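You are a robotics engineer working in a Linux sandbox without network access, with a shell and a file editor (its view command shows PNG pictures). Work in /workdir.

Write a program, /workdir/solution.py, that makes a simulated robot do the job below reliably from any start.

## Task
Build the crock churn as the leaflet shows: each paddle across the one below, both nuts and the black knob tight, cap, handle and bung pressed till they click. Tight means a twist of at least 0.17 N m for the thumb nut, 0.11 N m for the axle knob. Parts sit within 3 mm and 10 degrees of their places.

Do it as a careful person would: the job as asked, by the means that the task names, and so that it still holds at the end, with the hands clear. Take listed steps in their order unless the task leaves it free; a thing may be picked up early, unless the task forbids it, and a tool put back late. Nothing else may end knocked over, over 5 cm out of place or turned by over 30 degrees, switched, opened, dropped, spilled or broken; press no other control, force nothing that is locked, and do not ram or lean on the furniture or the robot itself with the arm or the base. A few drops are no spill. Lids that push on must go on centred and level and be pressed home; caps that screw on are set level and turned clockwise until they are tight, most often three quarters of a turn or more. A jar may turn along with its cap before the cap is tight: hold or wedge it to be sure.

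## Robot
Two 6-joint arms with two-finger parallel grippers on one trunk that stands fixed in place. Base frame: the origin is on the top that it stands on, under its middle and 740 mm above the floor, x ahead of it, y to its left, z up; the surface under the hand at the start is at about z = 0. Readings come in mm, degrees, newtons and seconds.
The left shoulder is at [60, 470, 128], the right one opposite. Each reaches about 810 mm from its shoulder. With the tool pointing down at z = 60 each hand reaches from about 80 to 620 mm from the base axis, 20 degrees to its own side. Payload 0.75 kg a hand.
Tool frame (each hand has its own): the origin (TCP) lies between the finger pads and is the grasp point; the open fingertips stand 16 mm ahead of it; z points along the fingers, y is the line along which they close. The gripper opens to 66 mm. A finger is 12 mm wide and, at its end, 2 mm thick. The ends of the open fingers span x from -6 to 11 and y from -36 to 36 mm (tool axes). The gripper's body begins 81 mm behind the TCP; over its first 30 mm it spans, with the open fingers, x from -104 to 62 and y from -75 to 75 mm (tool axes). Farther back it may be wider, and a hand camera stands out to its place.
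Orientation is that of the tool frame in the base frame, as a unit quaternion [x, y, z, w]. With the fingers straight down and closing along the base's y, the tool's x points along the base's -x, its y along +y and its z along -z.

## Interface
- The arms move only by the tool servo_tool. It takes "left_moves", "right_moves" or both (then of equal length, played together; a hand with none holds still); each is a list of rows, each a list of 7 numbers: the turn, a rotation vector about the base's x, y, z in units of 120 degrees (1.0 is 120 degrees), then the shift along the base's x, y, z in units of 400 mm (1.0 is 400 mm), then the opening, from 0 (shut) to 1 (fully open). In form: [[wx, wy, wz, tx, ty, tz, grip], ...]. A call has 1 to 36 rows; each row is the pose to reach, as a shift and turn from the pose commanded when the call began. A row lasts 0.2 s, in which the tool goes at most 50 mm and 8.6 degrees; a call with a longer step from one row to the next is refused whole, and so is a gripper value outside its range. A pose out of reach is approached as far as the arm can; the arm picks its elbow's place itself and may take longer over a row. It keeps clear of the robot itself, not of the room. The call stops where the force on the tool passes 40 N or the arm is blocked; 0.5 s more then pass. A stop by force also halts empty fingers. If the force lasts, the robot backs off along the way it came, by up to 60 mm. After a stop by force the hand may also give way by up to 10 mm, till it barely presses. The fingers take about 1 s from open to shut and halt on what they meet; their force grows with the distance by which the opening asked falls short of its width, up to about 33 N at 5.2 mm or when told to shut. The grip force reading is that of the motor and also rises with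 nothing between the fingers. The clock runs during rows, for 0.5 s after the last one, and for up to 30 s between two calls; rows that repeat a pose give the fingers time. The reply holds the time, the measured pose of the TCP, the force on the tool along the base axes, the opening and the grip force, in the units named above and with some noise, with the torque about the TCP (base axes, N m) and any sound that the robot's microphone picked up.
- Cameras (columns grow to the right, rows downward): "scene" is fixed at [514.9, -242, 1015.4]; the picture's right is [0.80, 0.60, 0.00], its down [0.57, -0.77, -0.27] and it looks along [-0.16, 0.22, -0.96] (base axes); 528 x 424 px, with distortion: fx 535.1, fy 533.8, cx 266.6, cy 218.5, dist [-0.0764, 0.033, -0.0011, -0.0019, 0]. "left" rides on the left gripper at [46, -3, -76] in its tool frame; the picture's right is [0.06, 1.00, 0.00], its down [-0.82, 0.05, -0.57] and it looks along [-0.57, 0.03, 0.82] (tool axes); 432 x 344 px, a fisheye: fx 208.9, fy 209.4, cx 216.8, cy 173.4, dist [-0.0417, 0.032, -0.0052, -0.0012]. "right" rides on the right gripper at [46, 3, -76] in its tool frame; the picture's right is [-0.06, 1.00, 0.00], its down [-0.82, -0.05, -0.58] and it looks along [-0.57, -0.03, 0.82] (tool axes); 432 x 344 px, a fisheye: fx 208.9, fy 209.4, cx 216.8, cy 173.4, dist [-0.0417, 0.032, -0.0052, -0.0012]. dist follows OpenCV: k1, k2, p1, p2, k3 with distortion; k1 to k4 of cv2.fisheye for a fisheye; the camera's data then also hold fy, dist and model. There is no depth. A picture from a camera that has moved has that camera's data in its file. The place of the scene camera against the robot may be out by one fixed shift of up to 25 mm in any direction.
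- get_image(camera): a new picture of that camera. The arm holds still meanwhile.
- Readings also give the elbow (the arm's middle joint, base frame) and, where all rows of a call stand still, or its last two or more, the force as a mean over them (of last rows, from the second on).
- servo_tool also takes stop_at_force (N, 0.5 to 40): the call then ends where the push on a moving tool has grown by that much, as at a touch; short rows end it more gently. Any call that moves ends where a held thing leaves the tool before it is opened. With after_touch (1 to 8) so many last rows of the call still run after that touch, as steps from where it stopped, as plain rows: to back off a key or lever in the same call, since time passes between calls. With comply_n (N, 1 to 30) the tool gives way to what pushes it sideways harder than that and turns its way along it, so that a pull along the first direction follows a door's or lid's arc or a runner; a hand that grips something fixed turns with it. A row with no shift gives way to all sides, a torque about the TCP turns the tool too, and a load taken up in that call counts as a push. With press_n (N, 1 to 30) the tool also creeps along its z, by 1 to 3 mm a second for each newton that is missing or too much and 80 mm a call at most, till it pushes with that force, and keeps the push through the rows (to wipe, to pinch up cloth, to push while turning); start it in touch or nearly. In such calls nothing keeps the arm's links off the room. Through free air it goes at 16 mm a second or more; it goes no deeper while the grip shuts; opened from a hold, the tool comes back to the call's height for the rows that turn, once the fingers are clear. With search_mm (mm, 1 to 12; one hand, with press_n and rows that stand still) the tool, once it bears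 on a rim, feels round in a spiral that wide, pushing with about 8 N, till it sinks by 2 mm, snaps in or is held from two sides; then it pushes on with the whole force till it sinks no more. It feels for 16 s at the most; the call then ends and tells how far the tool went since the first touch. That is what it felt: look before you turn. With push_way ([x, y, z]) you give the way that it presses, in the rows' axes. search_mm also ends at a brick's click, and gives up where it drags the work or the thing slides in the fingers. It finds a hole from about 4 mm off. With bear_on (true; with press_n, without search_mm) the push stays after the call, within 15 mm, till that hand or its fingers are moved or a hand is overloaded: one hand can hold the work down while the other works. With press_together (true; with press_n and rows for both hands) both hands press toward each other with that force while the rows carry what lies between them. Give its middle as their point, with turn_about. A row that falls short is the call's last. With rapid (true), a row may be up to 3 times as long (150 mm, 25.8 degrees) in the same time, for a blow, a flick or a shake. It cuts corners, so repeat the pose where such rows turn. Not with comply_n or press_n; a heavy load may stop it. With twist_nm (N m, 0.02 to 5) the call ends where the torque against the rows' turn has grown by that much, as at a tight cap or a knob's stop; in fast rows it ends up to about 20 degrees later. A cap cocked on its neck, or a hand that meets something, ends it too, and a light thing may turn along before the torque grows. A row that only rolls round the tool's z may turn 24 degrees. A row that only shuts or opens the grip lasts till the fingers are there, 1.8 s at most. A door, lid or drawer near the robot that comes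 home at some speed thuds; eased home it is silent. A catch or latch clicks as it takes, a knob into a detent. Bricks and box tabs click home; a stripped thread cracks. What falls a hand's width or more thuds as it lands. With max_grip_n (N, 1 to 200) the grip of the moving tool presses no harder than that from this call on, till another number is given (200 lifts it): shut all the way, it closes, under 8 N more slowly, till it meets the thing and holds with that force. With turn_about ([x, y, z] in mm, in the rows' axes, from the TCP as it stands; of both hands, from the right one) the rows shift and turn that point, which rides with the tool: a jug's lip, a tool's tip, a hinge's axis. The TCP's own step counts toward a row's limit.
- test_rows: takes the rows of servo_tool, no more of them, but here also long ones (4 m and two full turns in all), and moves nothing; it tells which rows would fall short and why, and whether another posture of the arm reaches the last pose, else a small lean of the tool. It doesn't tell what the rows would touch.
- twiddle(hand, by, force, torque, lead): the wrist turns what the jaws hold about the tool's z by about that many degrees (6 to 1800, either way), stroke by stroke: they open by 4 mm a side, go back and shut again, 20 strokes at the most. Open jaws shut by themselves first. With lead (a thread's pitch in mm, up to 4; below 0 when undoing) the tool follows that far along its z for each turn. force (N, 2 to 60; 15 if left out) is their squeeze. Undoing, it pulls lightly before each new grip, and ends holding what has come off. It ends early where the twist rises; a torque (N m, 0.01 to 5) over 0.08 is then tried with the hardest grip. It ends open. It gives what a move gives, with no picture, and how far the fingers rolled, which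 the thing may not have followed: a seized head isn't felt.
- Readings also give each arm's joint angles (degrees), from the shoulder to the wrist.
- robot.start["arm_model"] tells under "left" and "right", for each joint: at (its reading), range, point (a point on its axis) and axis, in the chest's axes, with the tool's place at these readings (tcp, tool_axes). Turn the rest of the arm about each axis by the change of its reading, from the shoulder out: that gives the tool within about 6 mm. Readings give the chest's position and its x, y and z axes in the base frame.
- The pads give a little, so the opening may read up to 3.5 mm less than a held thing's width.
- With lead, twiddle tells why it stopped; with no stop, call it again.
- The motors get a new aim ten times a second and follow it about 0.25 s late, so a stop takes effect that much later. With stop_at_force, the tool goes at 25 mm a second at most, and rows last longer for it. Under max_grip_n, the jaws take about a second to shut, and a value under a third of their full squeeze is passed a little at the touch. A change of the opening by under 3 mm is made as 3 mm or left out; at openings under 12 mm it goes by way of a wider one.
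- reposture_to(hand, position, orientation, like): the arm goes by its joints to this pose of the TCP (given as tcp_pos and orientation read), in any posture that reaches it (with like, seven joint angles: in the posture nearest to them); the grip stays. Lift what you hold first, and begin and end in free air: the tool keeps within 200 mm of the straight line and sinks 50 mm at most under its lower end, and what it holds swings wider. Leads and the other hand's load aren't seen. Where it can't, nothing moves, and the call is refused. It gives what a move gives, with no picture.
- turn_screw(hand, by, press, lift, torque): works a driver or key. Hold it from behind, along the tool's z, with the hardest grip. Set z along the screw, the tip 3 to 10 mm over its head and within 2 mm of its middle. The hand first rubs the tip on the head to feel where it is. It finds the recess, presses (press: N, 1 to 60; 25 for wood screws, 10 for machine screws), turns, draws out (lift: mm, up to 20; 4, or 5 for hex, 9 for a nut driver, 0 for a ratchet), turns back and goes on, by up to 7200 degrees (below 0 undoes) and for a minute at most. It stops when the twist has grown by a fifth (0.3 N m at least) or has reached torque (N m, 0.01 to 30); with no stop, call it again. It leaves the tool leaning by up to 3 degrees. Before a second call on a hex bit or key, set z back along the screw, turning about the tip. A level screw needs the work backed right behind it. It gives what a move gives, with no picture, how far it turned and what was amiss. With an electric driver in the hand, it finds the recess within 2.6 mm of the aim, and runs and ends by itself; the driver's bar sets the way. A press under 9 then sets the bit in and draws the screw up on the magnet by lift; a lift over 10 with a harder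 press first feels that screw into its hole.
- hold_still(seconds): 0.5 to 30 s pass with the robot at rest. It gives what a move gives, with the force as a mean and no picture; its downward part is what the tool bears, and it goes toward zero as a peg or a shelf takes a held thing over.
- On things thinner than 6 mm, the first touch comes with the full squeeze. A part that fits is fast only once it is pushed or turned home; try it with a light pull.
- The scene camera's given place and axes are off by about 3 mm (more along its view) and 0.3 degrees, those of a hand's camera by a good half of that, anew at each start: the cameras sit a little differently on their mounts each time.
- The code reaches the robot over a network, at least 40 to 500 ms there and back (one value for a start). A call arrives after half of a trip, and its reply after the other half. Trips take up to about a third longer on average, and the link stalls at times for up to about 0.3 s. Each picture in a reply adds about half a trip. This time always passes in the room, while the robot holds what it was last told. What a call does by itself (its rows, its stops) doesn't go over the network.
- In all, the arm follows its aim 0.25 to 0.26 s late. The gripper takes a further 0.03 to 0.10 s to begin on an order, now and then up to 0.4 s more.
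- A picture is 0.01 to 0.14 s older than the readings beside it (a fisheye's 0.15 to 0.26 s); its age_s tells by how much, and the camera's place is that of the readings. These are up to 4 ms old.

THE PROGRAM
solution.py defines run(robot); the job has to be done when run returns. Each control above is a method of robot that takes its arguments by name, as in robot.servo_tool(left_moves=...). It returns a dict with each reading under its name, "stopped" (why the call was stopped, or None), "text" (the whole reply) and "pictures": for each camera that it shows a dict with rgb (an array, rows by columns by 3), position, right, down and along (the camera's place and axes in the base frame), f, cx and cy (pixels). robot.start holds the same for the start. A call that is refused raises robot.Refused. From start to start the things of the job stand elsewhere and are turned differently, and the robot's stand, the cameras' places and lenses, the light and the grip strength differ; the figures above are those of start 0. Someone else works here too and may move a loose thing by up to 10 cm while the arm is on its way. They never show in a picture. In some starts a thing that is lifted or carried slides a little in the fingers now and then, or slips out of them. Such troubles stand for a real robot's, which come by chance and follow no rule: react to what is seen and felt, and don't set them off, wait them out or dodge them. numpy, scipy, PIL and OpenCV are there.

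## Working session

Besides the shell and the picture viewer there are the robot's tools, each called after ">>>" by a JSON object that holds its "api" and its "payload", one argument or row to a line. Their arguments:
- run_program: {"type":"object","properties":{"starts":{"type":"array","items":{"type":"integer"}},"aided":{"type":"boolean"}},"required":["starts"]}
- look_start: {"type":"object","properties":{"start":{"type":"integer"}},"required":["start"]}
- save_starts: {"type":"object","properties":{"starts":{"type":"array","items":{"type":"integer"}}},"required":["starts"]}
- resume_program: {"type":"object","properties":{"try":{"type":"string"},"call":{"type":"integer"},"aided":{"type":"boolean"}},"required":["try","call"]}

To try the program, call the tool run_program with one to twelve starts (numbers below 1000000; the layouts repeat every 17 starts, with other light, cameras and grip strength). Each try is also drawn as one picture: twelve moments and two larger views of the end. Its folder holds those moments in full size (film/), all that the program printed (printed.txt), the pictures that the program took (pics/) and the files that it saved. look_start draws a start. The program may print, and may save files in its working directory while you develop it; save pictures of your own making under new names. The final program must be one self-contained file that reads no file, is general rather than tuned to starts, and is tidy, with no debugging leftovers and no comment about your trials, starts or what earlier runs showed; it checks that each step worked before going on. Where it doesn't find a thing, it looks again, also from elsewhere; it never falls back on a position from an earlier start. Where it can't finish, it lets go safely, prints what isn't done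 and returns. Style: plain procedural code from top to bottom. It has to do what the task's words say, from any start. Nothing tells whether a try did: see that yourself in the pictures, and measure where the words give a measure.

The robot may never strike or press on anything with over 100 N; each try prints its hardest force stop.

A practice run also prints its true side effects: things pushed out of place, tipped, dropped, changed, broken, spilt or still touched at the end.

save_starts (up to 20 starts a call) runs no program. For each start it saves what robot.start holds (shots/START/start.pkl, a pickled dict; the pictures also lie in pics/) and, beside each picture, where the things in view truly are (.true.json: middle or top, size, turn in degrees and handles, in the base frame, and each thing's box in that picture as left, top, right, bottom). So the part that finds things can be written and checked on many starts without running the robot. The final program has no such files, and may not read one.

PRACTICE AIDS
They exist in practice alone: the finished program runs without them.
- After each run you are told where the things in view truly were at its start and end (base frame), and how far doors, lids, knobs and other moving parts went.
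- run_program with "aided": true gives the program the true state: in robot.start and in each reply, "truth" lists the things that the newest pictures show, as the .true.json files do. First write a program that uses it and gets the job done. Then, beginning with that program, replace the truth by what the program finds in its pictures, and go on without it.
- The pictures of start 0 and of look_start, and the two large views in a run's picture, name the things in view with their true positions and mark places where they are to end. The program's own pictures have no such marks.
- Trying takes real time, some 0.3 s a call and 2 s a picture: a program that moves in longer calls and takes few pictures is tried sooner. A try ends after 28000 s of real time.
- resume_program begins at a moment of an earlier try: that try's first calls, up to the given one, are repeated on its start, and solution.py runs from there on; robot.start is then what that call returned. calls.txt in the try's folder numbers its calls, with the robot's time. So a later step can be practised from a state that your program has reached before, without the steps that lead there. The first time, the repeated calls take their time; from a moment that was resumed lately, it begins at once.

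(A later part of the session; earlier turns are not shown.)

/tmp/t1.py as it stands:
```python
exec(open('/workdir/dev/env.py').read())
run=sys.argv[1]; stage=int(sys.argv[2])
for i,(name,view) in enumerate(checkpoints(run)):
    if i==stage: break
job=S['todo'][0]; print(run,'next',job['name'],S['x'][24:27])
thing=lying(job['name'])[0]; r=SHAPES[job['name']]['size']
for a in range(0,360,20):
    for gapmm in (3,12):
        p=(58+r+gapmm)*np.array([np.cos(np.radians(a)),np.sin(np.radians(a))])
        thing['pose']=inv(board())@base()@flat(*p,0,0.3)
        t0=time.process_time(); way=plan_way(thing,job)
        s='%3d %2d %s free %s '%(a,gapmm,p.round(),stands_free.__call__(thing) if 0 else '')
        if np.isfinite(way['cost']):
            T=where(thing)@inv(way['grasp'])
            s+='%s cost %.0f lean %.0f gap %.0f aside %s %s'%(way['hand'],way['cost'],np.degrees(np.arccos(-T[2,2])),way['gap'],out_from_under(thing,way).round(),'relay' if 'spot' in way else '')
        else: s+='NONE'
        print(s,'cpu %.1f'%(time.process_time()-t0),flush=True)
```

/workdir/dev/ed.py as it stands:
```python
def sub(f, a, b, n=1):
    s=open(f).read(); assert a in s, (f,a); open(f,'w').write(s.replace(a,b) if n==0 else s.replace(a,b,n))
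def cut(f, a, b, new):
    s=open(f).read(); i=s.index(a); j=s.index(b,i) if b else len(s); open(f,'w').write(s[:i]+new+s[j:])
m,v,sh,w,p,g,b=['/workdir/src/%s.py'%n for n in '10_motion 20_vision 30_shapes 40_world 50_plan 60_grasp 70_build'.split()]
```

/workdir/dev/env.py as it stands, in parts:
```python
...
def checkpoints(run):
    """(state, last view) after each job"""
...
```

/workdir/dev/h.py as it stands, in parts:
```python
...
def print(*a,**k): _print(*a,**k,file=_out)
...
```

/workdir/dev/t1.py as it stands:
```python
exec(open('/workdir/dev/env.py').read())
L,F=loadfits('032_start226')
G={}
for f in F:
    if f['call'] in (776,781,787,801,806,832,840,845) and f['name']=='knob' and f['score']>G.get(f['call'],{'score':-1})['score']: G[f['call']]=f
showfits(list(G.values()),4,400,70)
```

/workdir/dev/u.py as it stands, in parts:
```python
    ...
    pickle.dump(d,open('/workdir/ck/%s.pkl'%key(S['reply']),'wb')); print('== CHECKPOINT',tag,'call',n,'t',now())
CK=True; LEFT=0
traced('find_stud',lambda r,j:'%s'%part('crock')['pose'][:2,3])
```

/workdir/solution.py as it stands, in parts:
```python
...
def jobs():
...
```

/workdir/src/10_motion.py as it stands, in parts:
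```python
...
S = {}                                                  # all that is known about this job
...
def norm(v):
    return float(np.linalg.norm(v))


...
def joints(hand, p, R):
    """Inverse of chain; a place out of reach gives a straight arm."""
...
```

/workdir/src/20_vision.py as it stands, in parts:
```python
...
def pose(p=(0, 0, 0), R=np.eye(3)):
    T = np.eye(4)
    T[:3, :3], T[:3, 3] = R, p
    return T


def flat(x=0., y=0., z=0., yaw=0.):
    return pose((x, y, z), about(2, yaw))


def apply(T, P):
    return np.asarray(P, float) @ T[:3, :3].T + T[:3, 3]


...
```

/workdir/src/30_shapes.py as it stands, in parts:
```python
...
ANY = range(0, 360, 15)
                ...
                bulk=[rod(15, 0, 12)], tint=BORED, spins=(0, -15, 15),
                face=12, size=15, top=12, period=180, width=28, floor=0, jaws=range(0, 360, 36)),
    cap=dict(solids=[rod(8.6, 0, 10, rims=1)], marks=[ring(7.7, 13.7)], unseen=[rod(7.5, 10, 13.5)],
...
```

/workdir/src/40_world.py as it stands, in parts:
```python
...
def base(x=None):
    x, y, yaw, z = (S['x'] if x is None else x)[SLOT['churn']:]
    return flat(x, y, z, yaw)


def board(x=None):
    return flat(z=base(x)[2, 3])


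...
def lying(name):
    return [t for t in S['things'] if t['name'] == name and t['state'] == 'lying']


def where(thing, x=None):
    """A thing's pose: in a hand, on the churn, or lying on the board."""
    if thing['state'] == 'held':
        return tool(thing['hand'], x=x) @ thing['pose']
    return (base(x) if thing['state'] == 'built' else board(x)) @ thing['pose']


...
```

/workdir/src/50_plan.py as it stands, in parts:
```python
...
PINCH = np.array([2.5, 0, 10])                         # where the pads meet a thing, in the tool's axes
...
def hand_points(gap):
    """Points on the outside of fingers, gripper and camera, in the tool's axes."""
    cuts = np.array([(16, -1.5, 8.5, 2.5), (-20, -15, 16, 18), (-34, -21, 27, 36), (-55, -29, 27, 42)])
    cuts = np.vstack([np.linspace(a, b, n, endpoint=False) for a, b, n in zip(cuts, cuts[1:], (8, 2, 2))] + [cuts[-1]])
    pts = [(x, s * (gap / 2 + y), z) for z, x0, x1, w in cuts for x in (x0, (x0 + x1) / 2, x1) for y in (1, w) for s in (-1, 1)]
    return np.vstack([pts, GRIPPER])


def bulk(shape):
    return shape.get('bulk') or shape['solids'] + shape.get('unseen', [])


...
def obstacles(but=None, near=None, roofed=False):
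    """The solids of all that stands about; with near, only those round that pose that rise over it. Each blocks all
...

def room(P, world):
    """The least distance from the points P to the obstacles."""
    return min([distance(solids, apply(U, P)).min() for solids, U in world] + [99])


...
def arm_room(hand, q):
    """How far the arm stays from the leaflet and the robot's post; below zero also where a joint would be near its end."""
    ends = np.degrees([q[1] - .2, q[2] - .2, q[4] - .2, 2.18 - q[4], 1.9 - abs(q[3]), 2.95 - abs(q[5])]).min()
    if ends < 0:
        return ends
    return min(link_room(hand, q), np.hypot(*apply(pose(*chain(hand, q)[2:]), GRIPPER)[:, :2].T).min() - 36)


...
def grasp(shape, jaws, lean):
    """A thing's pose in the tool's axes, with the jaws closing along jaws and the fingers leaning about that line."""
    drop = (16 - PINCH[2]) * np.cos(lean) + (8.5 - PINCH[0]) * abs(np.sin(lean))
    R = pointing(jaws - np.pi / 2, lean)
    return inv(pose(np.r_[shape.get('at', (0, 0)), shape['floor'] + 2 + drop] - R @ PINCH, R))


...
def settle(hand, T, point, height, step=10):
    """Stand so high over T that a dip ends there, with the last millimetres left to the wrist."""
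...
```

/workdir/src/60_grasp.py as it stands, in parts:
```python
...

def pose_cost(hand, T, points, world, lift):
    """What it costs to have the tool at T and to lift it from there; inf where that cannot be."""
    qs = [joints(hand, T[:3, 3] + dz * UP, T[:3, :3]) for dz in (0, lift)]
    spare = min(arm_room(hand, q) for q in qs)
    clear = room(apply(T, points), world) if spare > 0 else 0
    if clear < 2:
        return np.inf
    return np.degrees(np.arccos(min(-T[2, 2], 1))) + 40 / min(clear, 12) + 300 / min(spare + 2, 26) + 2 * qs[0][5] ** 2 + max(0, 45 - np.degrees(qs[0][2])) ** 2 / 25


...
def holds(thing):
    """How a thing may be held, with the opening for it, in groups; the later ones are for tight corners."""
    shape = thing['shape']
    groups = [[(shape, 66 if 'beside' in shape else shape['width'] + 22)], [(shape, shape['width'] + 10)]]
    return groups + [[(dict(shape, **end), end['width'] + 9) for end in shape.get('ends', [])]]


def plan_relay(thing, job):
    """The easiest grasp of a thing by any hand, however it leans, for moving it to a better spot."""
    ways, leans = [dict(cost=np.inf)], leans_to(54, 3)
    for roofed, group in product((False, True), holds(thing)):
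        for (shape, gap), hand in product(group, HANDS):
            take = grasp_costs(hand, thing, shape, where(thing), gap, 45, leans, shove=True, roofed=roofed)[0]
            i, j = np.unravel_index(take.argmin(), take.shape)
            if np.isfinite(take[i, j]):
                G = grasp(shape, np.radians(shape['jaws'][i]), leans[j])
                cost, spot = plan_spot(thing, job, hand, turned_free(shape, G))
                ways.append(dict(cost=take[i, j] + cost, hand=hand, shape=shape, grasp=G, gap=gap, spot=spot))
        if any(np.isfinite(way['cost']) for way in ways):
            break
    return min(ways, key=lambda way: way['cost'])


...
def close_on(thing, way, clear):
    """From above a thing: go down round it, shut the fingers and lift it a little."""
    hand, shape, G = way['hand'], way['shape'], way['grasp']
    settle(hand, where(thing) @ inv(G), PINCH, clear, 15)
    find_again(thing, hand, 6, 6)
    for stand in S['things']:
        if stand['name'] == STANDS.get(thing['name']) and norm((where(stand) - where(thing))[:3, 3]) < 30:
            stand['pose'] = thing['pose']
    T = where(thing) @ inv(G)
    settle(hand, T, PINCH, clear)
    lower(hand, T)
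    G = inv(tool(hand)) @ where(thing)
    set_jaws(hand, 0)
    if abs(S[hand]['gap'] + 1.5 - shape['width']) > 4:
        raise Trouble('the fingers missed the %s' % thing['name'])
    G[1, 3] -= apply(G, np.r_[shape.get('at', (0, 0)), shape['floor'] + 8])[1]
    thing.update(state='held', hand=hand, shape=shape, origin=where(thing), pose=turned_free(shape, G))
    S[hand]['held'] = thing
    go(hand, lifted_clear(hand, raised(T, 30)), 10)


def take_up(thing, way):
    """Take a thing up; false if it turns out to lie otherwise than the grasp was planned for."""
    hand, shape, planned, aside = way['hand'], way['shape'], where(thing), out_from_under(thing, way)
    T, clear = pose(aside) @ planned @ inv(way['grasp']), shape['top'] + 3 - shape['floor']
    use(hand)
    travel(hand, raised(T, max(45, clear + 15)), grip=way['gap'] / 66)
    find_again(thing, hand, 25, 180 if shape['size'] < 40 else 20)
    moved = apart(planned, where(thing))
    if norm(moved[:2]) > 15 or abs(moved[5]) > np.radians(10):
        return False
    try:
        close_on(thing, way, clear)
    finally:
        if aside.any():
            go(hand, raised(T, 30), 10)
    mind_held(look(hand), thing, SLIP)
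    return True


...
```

```bash
cd /workdir; diff -r dev/src_old8 src | grep -c '^[<>]'; grep -n "under_plate\|def keyed\|def out_from_under\|def close_on\|roofed" src/*.py | cut -c1-150
cat > /tmp/t3.py <<'E'
exec(open('/workdir/dev/env.py').read())
for i,(name,view) in enumerate(checkpoints('034_start239')): pass
job=S['todo'][0]; thing=lying('pinion')[0]
thing['pose']=inv(board())@base()@flat(81,1,0,0)
W=where(thing); shape=dict(thing['shape']); world=obstacles(thing,W,True)
names=[t['name'] for t in S['things'] if t is not thing]
for gap in (50,38):
  pts=hand_points(gap); print('gap',gap)
  for jaws in (60,72,75,90,105,108,120,240,252,270,288,300):
    row=''
    for lean in (-48,-42,-36,-30,30,36,42,48):
        G=grasp(shape,np.radians(jaws),np.radians(lean)); T=W@inv(G)
        if (inv(base())@T)[0,2]>0: continue
        q=joints('left',T[:3,3],T[:3,:3])
        row+='  %d: arm %4.0f room %4.0f low %3.0f'%(lean,arm_room('left',q),room(apply(T,pts),world),apply(inv(G),pts)[:,2].min())
    print(jaws,row)
E
python /tmp/t3.py
```

```text
92
src/40_world.py:145:def keyed(view, W):
src/50_plan.py:41:def obstacles(but=None, near=None, roofed=False):
src/50_plan.py:43:    that is under it too; with roofed, only as much of that as a hand needs to hover and to lift."""
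src/50_plan.py:51:            if roofed:
src/60_grasp.py:27:def grasp_costs(hand, thing, shape, W, gap, lift, leans, falls=(0,), shove=False, roofed=False):
src/60_grasp.py:30:    world, points = obstacles(thing, W, roofed), hand_points(gap)
src/60_grasp.py:117:    for roofed, group in product((False, True), holds(thing)):
src/60_grasp.py:119:            take = grasp_costs(hand, thing, shape, where(thing), gap, 45, leans, shove=True, roofed=roofed)[0]
src/60_grasp.py:166:def out_from_under(thing, way):
src/60_grasp.py:170:    if room(P, world) >= min(room(P, obstacles(thing, roofed=True)), 10):
src/60_grasp.py:176:def close_on(thing, way, clear):
src/65_survey.py:146:    W, world = where(thing), obstacles(stand, roofed=True)
src/65_survey.py:185:    under_plate = [apply(base(), (x, 0, 0)) for x in (-62, 62) if S['landmark']['name'] == 'plate']
src/65_survey.py:186:    for P in sorted([*tiles(where(part('board')), BOARD, 100), *under_plate], key=lambda P: P[1]):
gap 50
60   -48: arm   -8 room   -8 low  -8  -42: arm   -0 room  -10 low   3  -36: arm  151 room  -12 low   3  -30: arm  151 room  -14 low   3
72   -48: arm  -65 room   -4 low  -8  -42: arm   -9 room   -7 low   3  -36: arm   -7 room   -9 low   3  -30: arm   -9 room  -10 low   3
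75   -48: arm  -43 room   -2 low  -8  -42: arm   -7 room   -5 low   3  -36: arm  135 room   -8 low   3  -30: arm   -1 room   -9 low   3
90   -48: arm  122 room    9 low  -8  -42: arm  124 room    6 low   3  -36: arm  125 room    3 low   3  -30: arm  125 room   -1 low   3
105   -48: arm   98 room   -1 low  -8  -42: arm   98 room   -5 low   3  -36: arm   98 room   -6 low   3  -30: arm   99 room   -8 low   3
108   -48: arm   95 room   -4 low  -8  -42: arm   94 room   -5 low   3  -36: arm   94 room   -7 low   3  -30: arm   96 room   -9 low   3
120   -48: arm   88 room   -6 low  -8  -42: arm   87 room   -8 low   3  -36: arm   87 room  -10 low   3  -30: arm   89 room  -14 low   3
240   30: arm  151 room  -14 low   2  36: arm  151 room  -12 low   2  42: arm   -0 room  -10 low   2  48: arm   -5 room   -8 low   2
252   30: arm  141 room  -10 low   2  36: arm  139 room   -9 low   2  42: arm   -8 room   -8 low   2  48: arm  -64 room   -5 low   2
270   30: arm  137 room   -2 low   2  36: arm  132 room    0 low   2  42: arm  128 room    3 low   2  48: arm  124 room    6 low   2
288   30: arm  128 room   -9 low   2  36: arm  124 room   -7 low   2  42: arm  121 room   -6 low   2  48: arm  119 room   -4 low   2
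300   30: arm  128 room  -14 low   2  36: arm  124 room  -11 low   2  42: arm  121 room   -8 low   2  48: arm  112 room   -6 low   2
gap 38
60   -48: arm   -8 room  -10 low  -8  -42: arm   -0 room  -11 low   3  -36: arm  151 room  -12 low   3  -30: arm  151 room  -12 low   3
72   -48: arm  -65 room   -3 low  -8  -42: arm   -9 room   -6 low   3  -36: arm   -7 room  -10 low   3  -30: arm   -9 room  -12 low   3
75   -48: arm  -43 room   -2 low  -8  -42: arm   -7 room   -4 low   3  -36: arm  135 room   -8 low   3  -30: arm   -1 room  -12 low   3
90   -48: arm  122 room    9 low  -8  -42: arm  124 room    6 low   3  -36: arm  125 room    3 low   3  -30: arm  125 room   -1 low   3
105   -48: arm   98 room   -0 low  -8  -42: arm   98 room   -4 low   3  -36: arm   98 room   -8 low   3  -30: arm   99 room  -12 low   3
108   -48: arm   95 room   -2 low  -8  -42: arm   94 room   -6 low   3  -36: arm   94 room  -10 low   3  -30: arm   96 room  -12 low   3
120   -48: arm   88 room  -10 low  -8  -42: arm   87 room  -11 low   3  -36: arm   87 room  -12 low   3  -30: arm   89 room  -12 low   3
240   30: arm  151 room  -13 low   2  36: arm  151 room  -13 low   2  42: arm   -0 room  -12 low   2  48: arm   -5 room  -11 low   2
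252   30: arm  141 room  -13 low   2  36: arm  139 room  -11 low   2  42: arm   -8 room   -7 low   2  48: arm  -64 room   -3 low   2
270   30: arm  137 room   -2 low   2  36: arm  132 room    0 low   2  42: arm  128 room    3 low   2  48: arm  124 room    6 low   2
288   30: arm  128 room  -13 low   2  36: arm  124 room  -11 low   2  42: arm  121 room   -7 low   2  48: arm  119 room   -3 low   2
300   30: arm  128 room  -13 low   2  36: arm  124 room  -13 low   2  42: arm  121 room  -12 low   2  48: arm  112 room  -11 low   2
```

```bash
cd /workdir; cat > /tmp/e4.py <<'E'
exec(open('/workdir/dev/ed.py').read())
sv='/workdir/src/65_survey.py'; rn='/workdir/src/80_run.py'
sub(sh,"width=28, floor=0, jaws=range(0, 360, 36)),","width=28, floor=0, jaws=range(0, 360, 36), ends=[dict(width=28, jaws=ANY)]),")
cut(p,"def obstacles(","def room(",'''def obstacles(but=None, near=None, below=999):
    """The solids of all that stands about, each blocking the space so far below it too; with near, only those round
    that pose that rise over it."""
    world = []
    for thing in S['things']:
        if thing['state'] in ('lying', 'built', 'fixed') and thing is not but:
            W, solids = where(thing), bulk(thing['shape'])
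            if near is not None:
                close = norm((W - near)[:2, 3]) < 170 + thing['shape']['size']
                solids = [s for s in solids if close and W[2, 3] + s['z'][1] > near[2, 3] + 1]
            world += [([dict(s, under=s['z'][0] - below) for s in solids], inv(W))] if solids else []
    return world


''')
sub(sv,"obstacles(stand, roofed=True)","obstacles(stand, below=40)")
sub(g,"shove=False, roofed=False):","shove=False, below=999):")
sub(g,"obstacles(thing, W, roofed), hand_points(gap)","obstacles(thing, W, below), hand_points(gap)")
sub(g,"    for roofed, group in product((False, True), holds(thing)):\n","    for below, group in product((999, clear_of(thing['shape']) + 17), holds(thing)):\n")
sub(g,"shove=True, roofed=roofed)[0]","shove=True, below=below)[0]")
sub(g,'''    """The easiest grasp of a thing by any hand, however it leans, for moving it to a better spot."""''',
'''    """The easiest grasp of a thing by any hand, however it leans, for moving it to a better spot. As a last resort,
    the hand reaches in under the plate, with just the room that it needs to hover there."""''')
sub(g,"def pose_cost(",'''def clear_of(shape):
    """How far above their grasp the fingers are clear of a thing."""
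    return shape['top'] + 3 - shape['floor']


def pose_cost(''')
sub(g,"obstacles(thing, roofed=True)","obstacles(thing, below=30)")
sub(g,"def close_on(thing, way, clear):","def close_on(thing, way):")
sub(g,"""    hand, shape, G = way['hand'], way['shape'], way['grasp']
    settle(hand, where(thing) @ inv(G), PINCH, clear, 15)""","""    hand, shape, G = way['hand'], way['shape'], way['grasp']
    settle(hand, where(thing) @ inv(G), PINCH, clear_of(shape), 15)""")
sub(g,"    settle(hand, T, PINCH, clear)\n","    settle(hand, T, PINCH, clear_of(shape))\n")
sub(g,"    T, clear = pose(aside) @ planned @ inv(way['grasp']), shape['top'] + 3 - shape['floor']\n","    T = pose(aside) @ planned @ inv(way['grasp'])\n")
sub(g,"max(45, clear + 15)","max(45, clear_of(shape) + 15)")
sub(g,"close_on(thing, way, clear)","close_on(thing, way)")
E
python /tmp/e4.py; python /tmp/t1.py 034_start239 7 | cut -c1-110; python /tmp/t2.py | grep "^(" 
```

```text
034_start239 next pinion [324.67 -60.93   2.32]
  0  3 [76.  0.] free  left cost 128 lean 42 gap 50 aside [-26.  28.   0.] relay cpu 5.9
  0 12 [85.  0.] free  left cost 109 lean 33 gap 50 aside [-18.  20.   0.] relay cpu 6.9
 20  3 [71. 26.] free  left cost 145 lean 51 gap 50 aside [-38.  20.   0.] relay cpu 5.9
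 20 12 [80. 29.] free  left cost 122 lean 42 gap 50 aside [-28.  15.   0.] relay cpu 7.0
 40  3 [58. 49.] free  left cost 143 lean 51 gap 50 aside [-38.   5.   0.] relay cpu 6.6
 40 12 [65. 55.] free  right cost 109 lean 30 gap 50 aside [-37.   5.   0.] relay cpu 6.7
 60  3 [38. 66.] free  right cost 114 lean 30 gap 37 aside [-19.  -4.   0.] relay cpu 8.2
 60 12 [43. 74.] free  right cost 94 lean 18 gap 37 aside [-16.  -3.   0.] relay cpu 4.6
 80  3 [13. 75.] free  right cost 98 lean 24 gap 37 aside [-8. -5.  0.] relay cpu 4.2
 80 12 [15. 84.] free  right cost 83 lean 12 gap 37 aside [0. 0. 0.] relay cpu 4.2
100  3 [-13.  75.] free  right cost 99 lean 24 gap 37 aside [-6. -8.  0.] relay cpu 4.1
100 12 [-15.  84.] free  NONE cpu 5.7
120  3 [-38.  66.] free  right cost 107 lean 27 gap 37 aside [ -6. -18.   0.] relay cpu 6.6
120 12 [-42.  74.] free  right cost 101 lean 24 gap 37 aside [ -3. -10.   0.] relay cpu 3.8
140  3 [-58.  49.] free  NONE cpu 5.3
140 12 [-65.  55.] free  right cost 110 lean 30 gap 50 aside [  1. -32.   0.] relay cpu 4.2
160  3 [-71.  26.] free  right cost 143 lean 51 gap 50 aside [ 16. -39.   0.] relay cpu 4.1
160 12 [-80.  29.] free  right cost 130 lean 36 gap 50 aside [ 14. -34.   0.] relay cpu 4.1
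180  3 [-76.   0.] free  right cost 136 lean 48 gap 50 aside [ 26. -28.   0.] relay cpu 4.0
180 12 [-85.   0.] free  right cost 120 lean 33 gap 50 aside [ 18. -20.   0.] relay cpu 3.9
200  3 [-71. -26.] free  right cost 149 lean 48 gap 50 aside [ 38. -20.   0.] relay cpu 3.9
200 12 [-80. -29.] free  right cost 127 lean 42 gap 50 aside [ 33. -17.   0.] relay cpu 3.9
220  3 [-58. -49.] free  NONE cpu 4.8
220 12 [-65. -55.] free  NONE cpu 4.5
240  3 [-38. -66.] free  NONE cpu 4.5
240 12 [-43. -74.] free  left cost 127 lean 33 gap 37 aside [16.  3.  0.] relay cpu 3.2
260  3 [-13. -75.] free  left cost 114 lean 33 gap 38 aside [12.  8.  0.] relay cpu 2.2
260 12 [-15. -84.] free  left cost 100 lean 27 gap 50 aside [0. 0. 0.] relay cpu 1.6
280  3 [ 13. -75.] free  left cost 114 lean 33 gap 38 aside [ 9. 11.  0.] relay cpu 2.2
280 12 [ 15. -84.] free  left cost 100 lean 27 gap 50 aside [0. 0. 0.] relay cpu 1.6
300  3 [ 38. -66.] free  left cost 116 lean 39 gap 50 aside [ 8. 27.  0.] relay cpu 4.8
300 12 [ 43. -74.] free  left cost 117 lean 30 gap 38 aside [ 5. 15.  0.] relay cpu 2.4
320  3 [ 58. -49.] free  left cost 143 lean 51 gap 50 aside [-2. 52.  0.] relay cpu 5.1
320 12 [ 65. -55.] free  left cost 107 lean 30 gap 50 aside [-2. 42.  0.] relay cpu 5.1
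340  3 [ 71. -26.] free  left cost 144 lean 48 gap 50 aside [-16.  39.   0.] relay cpu 5.5
340 12 [ 80. -29.] free  left cost 120 lean 39 gap 50 aside [-12.  29.   0.] relay cpu 5.7
(81, 1) 0 148.71187559463445 50 False
(81, 1) 0.15 148.53515453364108 50 False
(81, 1) 0.3 118.94749409430275 50 False
(81, 1) 0.45 136.43569550601737 50 False
(79, 0) 0 148.67352367204066 50 False
(79, 0) 0.15 150.02577705014795 50 False
(79, 0) 0.3 122.35980044847086 50 False
(79, 0) 0.45 141.97222581136594 50 False
(83, 3) 0 148.73742098094033 50 False
(83, 3) 0.15 148.56265652497967 50 False
(83, 3) 0.3 113.8585943251433 50 False
(83, 3) 0.45 125.31212803946859 50 False
```

```bash
cd /workdir; sed -i 's/^CK=True; LEFT=0/CK=True; LEFT=5/' dev/u.py; ./mk u
```

```text
(no output)
```

>>> {"api": "resume_program", "payload": {
  "try": "034_start239",
  "call": 579
}}

```text
start 239: the program ran to its end; ended at 1200 s after 75 calls; force stops 0; side effects: none; picture: runs/035_start239/film.png
truly, at the start (base frame, mm): churn crock middle [322.0, -60.0, 62.0], turned 135.0 degrees; dasher shaft middle [184.0, 7.0, 64.0], turned 135.0 degrees; churn paddle middle [598.0, -216.0, 17.0], turned 135.0 degrees; churn paddle middle [509.0, -127.0, 17.0], turned 135.0 degrees; churn paddle middle [641.0, -172.0, 17.0], turned 135.0 degrees; churn paddle middle [553.0, -83.0, 17.0], turned 135.0 degrees; gear plate middle [470.0, -251.0, 42.0], turned 135.0 degrees; brass pinion middle [269.0, 92.0, 16.0], turned 135.0 degrees; crank wheel middle [110.0, 110.0, 21.0], turned 135.0 degrees; thumb nut middle [318.0, 141.0, 16.0], turned 135.0 degrees; thumb nut middle [274.0, 185.0, 16.0], turned 135.0 degrees; shaft cap middle [225.0, 136.0, 17.0], turned 135.0 degrees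; axle knob middle [230.0, 230.0, 16.0], turned 135.0 degrees; crank handle middle [187.0, 272.0, 35.0], turned 135.0 degrees; cork bung middle [159.0, 202.0, 21.0], turned 135.0 degrees; crock churn leaflet middle [162.0, -227.0, 133.0], turned 136.0 degrees
truly, at the end (base frame, mm): churn crock middle [321.0, -63.0, 62.0], turned 132.0 degrees; dasher shaft middle [320.0, -64.0, 72.0], turned 135.0 degrees; gear plate middle [321.0, -64.0, 115.0], turned 133.0 degrees; brass pinion middle [320.0, -65.0, 111.0], turned -45.0 degrees; crank wheel middle [110.0, 110.0, 21.0], turned 135.0 degrees; thumb nut middle [368.0, -115.0, 111.0], turned 57.0 degrees; thumb nut middle [274.0, -12.0, 111.0], turned 110.0 degrees; shaft cap middle [225.0, 136.0, 17.0], turned 135.0 degrees; axle knob middle [230.0, 230.0, 16.0], turned 135.0 degrees; crank handle middle [187.0, 272.0, 35.0], turned 135.0 degrees; cork bung middle [159.0, 202.0, 21.0], turned 135.0 degrees; crock churn leaflet middle [162.0, -227.0, 133.0], turned 136.0 degrees
```

```bash
cd /workdir; ./show 035_start239 1000 1210 170 | grep -v "travel .* miss" | head -80
```

```text
1022.2 #0 plan_way pinion left cost 64 relay gap 50
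1027.6 #2 see_lying pinion False 0.69 [151.2 -69.3 0.0 | tilt 0.0 0.0 yaw -177.2]
TROUBLE the pinion is not where it was @ 1027.6 #2 put_in/fetch/take_up/find_again []
Trouble with the pinion: the pinion is not where it was.
1029.0 #3 set_jaws 50.0 -> 50.0 
1031.6 #4 go left miss [ 1.7 -1.  -1.2] F [-2.2, 2.6, -2.7]  
1036.5 #7 see_landmark 0.86 [324.4 -61.1 132.6   7.8]
1077.8 #30 survey cpu 28 wheel 0.76 [271, 35, 0, 3] knob 0.80 [278, -135, 0, -177] cap 0.71 [212, -67, 0, -178] handle 0.69 [338, -133, 0, -178] pinion 0.64 [83, 0, 0, -1
1077.8 #30 recover lying finished False
1077.8 #30 plan_way pinion left cost 148 relay gap 50
1109.8 #32 see_lying pinion True 0.52 [78.2 5.1 0.0 | tilt 0.0 0.0 yaw -176.1]
1114.8 #34 dip h 15.0 at 16.3 err -3.60 0.96 -> tool [80.4 7.1 34.7 | tilt -42.9 -16.7 yaw 23.9] Fz 1 
1114.8 #34 settle askew [ 0.   0.6 -0. ]
1114.8 #35 see_lying pinion True 0.48 [79.3 4.3 0.0 | tilt 0.0 0.0 yaw 175.0]
1120.1 #37 dip h 15.0 at 15.6 err 0.16 -0.41 -> tool [82.9 7.5 34.2 | tilt -44.2 -9.1 yaw 15.2] Fz -1 
1120.1 #37 settle askew [-0.2 -0.3  0.2]
1122.5 #38 dip h 0.0 at 1.1 err 0.22 0.69 -> tool [85.4 5.1 19.8 | tilt -43.4 -9.9 yaw 14.1] Fz 0 
1123.9 #39 set_jaws 0.0 -> 27.4 
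1126.1 #40 go left miss [ 0.3 -1.8 -1.7] F [0.8, 1.9, -4.3] [79.8 2.4 27.2 | tilt -0.4 0.7 yaw 175.1] 
1128.5 #41 go left miss [-1.7 -0.9  4.9] F [0.6, -1.9, -0.5] [111.6 -0.4 33.6 | tilt 0.5 0.2 yaw -174.5] 
1128.5 #42 see_held pinion 0.50 [10.4   0.22 18.13] rot [  44.7    0.  -154.2] gap 27.4
1139.2 #45 see_held pinion 0.57 [10.66  0.29 17.07] rot [  44.8   -0.7 -155.7] gap 27.4
1141.5 #46 go left miss [ 0.2 -0.4  0.1] F [0.3, 0.2, -0.7] [197.9 67.8 4.1 | tilt 0.0 0.2 yaw 77.4] 
1143.7 #47 go left miss [ 0.1 -0.   2.6] F [-2.3, 3.8, 4.1] [197.8 68.3 -0.4 | tilt -0.0 -0.1 yaw 77.2] 
1144.8 #48 set_jaws 42.0 -> 42.5 
1147.2 #49 go left miss [ 0.1 -0.3  0.9] F [0.4, -0.7, -1.8]  
1147.2 #49 plan_way pinion right cost 35 
1162.2 #54 see_lying pinion True 0.75 [193.8 64.1 0.0 | tilt 0.0 0.0 yaw 82.1]
1166.2 #56 dip h 15.0 at 15.4 err 0.08 -0.73 -> tool [197.6 60.8 33.5 | tilt 1.8 -1.2 yaw 172.2] Fz 2 
1166.2 #56 settle askew [ 0.5  0.7 -0. ]
1166.2 #57 see_lying pinion True 0.71 [194.1 64.1 0.0 | tilt 0.0 0.0 yaw 81.4]
1166.2 #57 settle askew [ 0.5  0.8 -0. ]
1169.0 #58 dip h 0.0 at -0.2 err 0.81 0.49 -> tool [195.8 64.3 17.9 | tilt 0.7 0.4 yaw 171.7] Fz 1 
1170.4 #59 set_jaws 0.0 -> 27.4 
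1172.8 #60 go right miss [-2.1 -2.3 -3.4] F [2.2, 7.5, -1.5] [192.8 61.7 26.8 | tilt 0.7 0.1 yaw 81.0] 
1172.8 #61 see_held pinion 0.66 [ 2.78 -0.22 19.01] rot [ 3.4 -1.  91.6] gap 27.4
1177.8 #63 see_held pinion 0.64 [ 2.56 -0.22 19.13] rot [ 2.4 -1.1 91.7] gap 27.4
1177.8 #63 see_landmark 0.80 [324.6 -63.1 132.8   7.9]
1177.8 #63 see_built shaft 0.71 [-0.0 0.0 8.0 | tilt 0.1 0.0 yaw 1.8]
1182.4 #65 dip h 19.0 at 17.9 err 2.43 -1.14 -> [-1.1 2.2 122.9 | tilt -0.1 1.8 yaw 1.9] Fz -2 
1182.4 #65 settle askew [-0.   0.3  0. ]
1182.4 #66 see_held pinion 0.65 [ 2.37 -0.22 19.1 ] rot [ 1.7 -1.  91.7] gap 27.4
1182.4 #66 see_landmark 0.77 [324.6 -62.8 133.    8.2]
1182.4 #66 see_built shaft 0.00 [-0.0 0.0 8.0 | tilt 0.1 0.0 yaw 1.8]
1182.4 #66 settle askew [0.1 1.1 0. ]
1186.3 #67 dip h -7.0 at -9.1 err -1.33 -0.47 -> [-0.3 -1.0 95.9 | tilt 0.2 0.4 yaw 1.6] Fz 0 
1186.3 #67 touch pinion 0 0 -> 0.9 (entry 10.0)
1187.8 #68 go right miss [0.1 1.1 1. ] F [-4.8, -5.9, 1.1] [-0.2 0.2 93.0 | tilt 0.2 0.2 yaw 1.5] 
1189.0 #69 set_jaws 36.0 -> 36.4 
1191.4 #70 go right miss [-1.   1.6 -1.7] F [0.0, -0.8, -2.9]  
1193.4 #72 see_landmark 0.80 [324.6 -62.8 133.1   8.2]
1193.4 #72 see_built pinion 0.85 [-0.3 0.7 91.7 | tilt 0.0 -0.0 yaw 1.8]
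1193.4 #72 check pinion None TRUTH 
```

View /workdir/runs/035_start239/film.png

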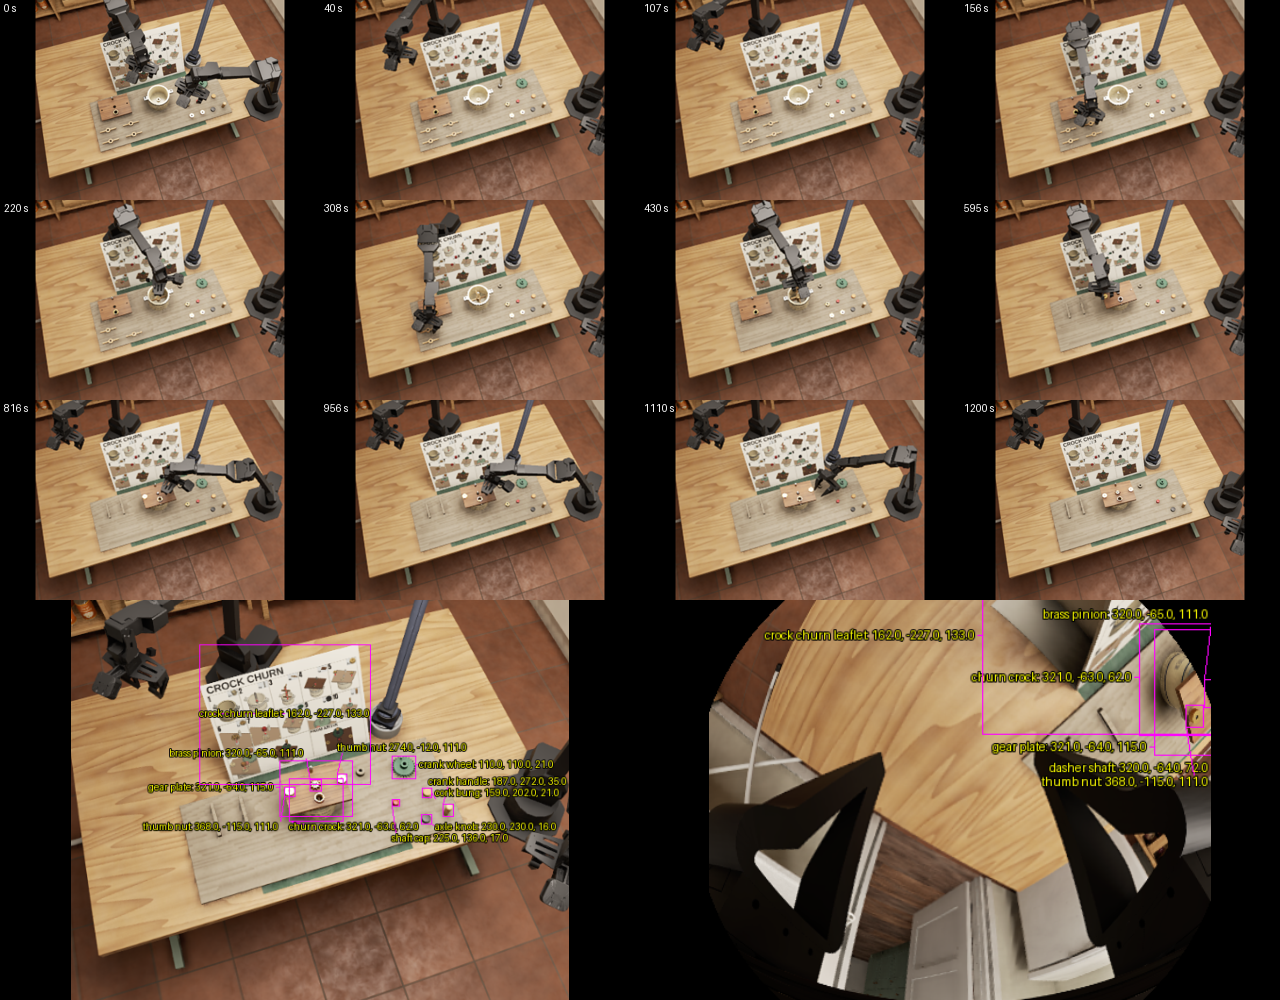

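```bash
cd /workdir; sed -i 's/^CK=True; LEFT=5/CK=True; LEFT=0/' dev/u.py; cat src/*.py > solution.py; python -m py_compile solution.py; python -m pyflakes solution.py 2>&1 | head; wc solution.py; grep -n "open(\|pickle\|truth\|import " solution.py; awk 'length>140' solution.py | wc -l
python - <<'E'
import ast,re,builtins
src=open('/workdir/solution.py').read(); t=ast.parse(src)
top=[n.name for n in t.body if isinstance(n,(ast.FunctionDef,ast.ClassDef))]+[x.id for n in t.body if isinstance(n,ast.Assign) for x in n.targets if isinstance(x,ast.Name)]
print('unused',[n for n in top if len(re.findall(r'\b%s\b'%n,src))<2]); print('dups',[n for n in set(top) if top.count(n)>1])
import symtable
def walk(s):
    for y in s.get_symbols():
        if y.is_global() and y.is_referenced() and y.get_name() not in top and not hasattr(builtins,y.get_name()): yield y.get_name()
    for c in s.get_children(): yield from walk(c)
print('globals',set(walk(symtable.symtable(src,'s','exec'))))
E
head -3 runs/034_start241/calls.txt | cut -c1-300; ls runs/034_start241; df -h /workdir | tail -1; du -sh runs ck
```

```text
python3.13: No module named pyflakes
 1842 11548 84522 solution.py
1:from itertools import product
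3:import numpy as np
4:from numpy.linalg import inv
5:import cv2
6:from scipy.spatial.transform import Rotation
7:from scipy.optimize import least_squares
7
unused []
dups []
globals {'y', 'a', 'x1', 'product', 'Rotation', 'inv', 'x', 'np', 'x0', 'c', 'z', 's', 'y1', 'y0', 'cv2', 'i'}
1 0.8 s reposture_to
2 3.9 s servo_tool
3 5.4 s servo_tool
calls.txt
film
film.png
fits.pkl
log.pkl
pics
printed.txt
solution.py
trace.txt
/dev/vda        252G   14G   68G  17% /
11G	runs
67M	ck
```

```bash
cd /workdir; grep -c least_squares solution.py; sed -i '/^from scipy.optimize import least_squares$/d' src/10_motion.py; cat src/*.py > solution.py; grep -c least_squares solution.py; python -c "
exec(open('/workdir/solution.py').read()); print(len(jobs()))"; cp solution.py dev/tidy_a.py; md5sum solution.py
```

```text
1
0
14
5266932ecdd8c4ba9b7d621e082b71bf  solution.py
```

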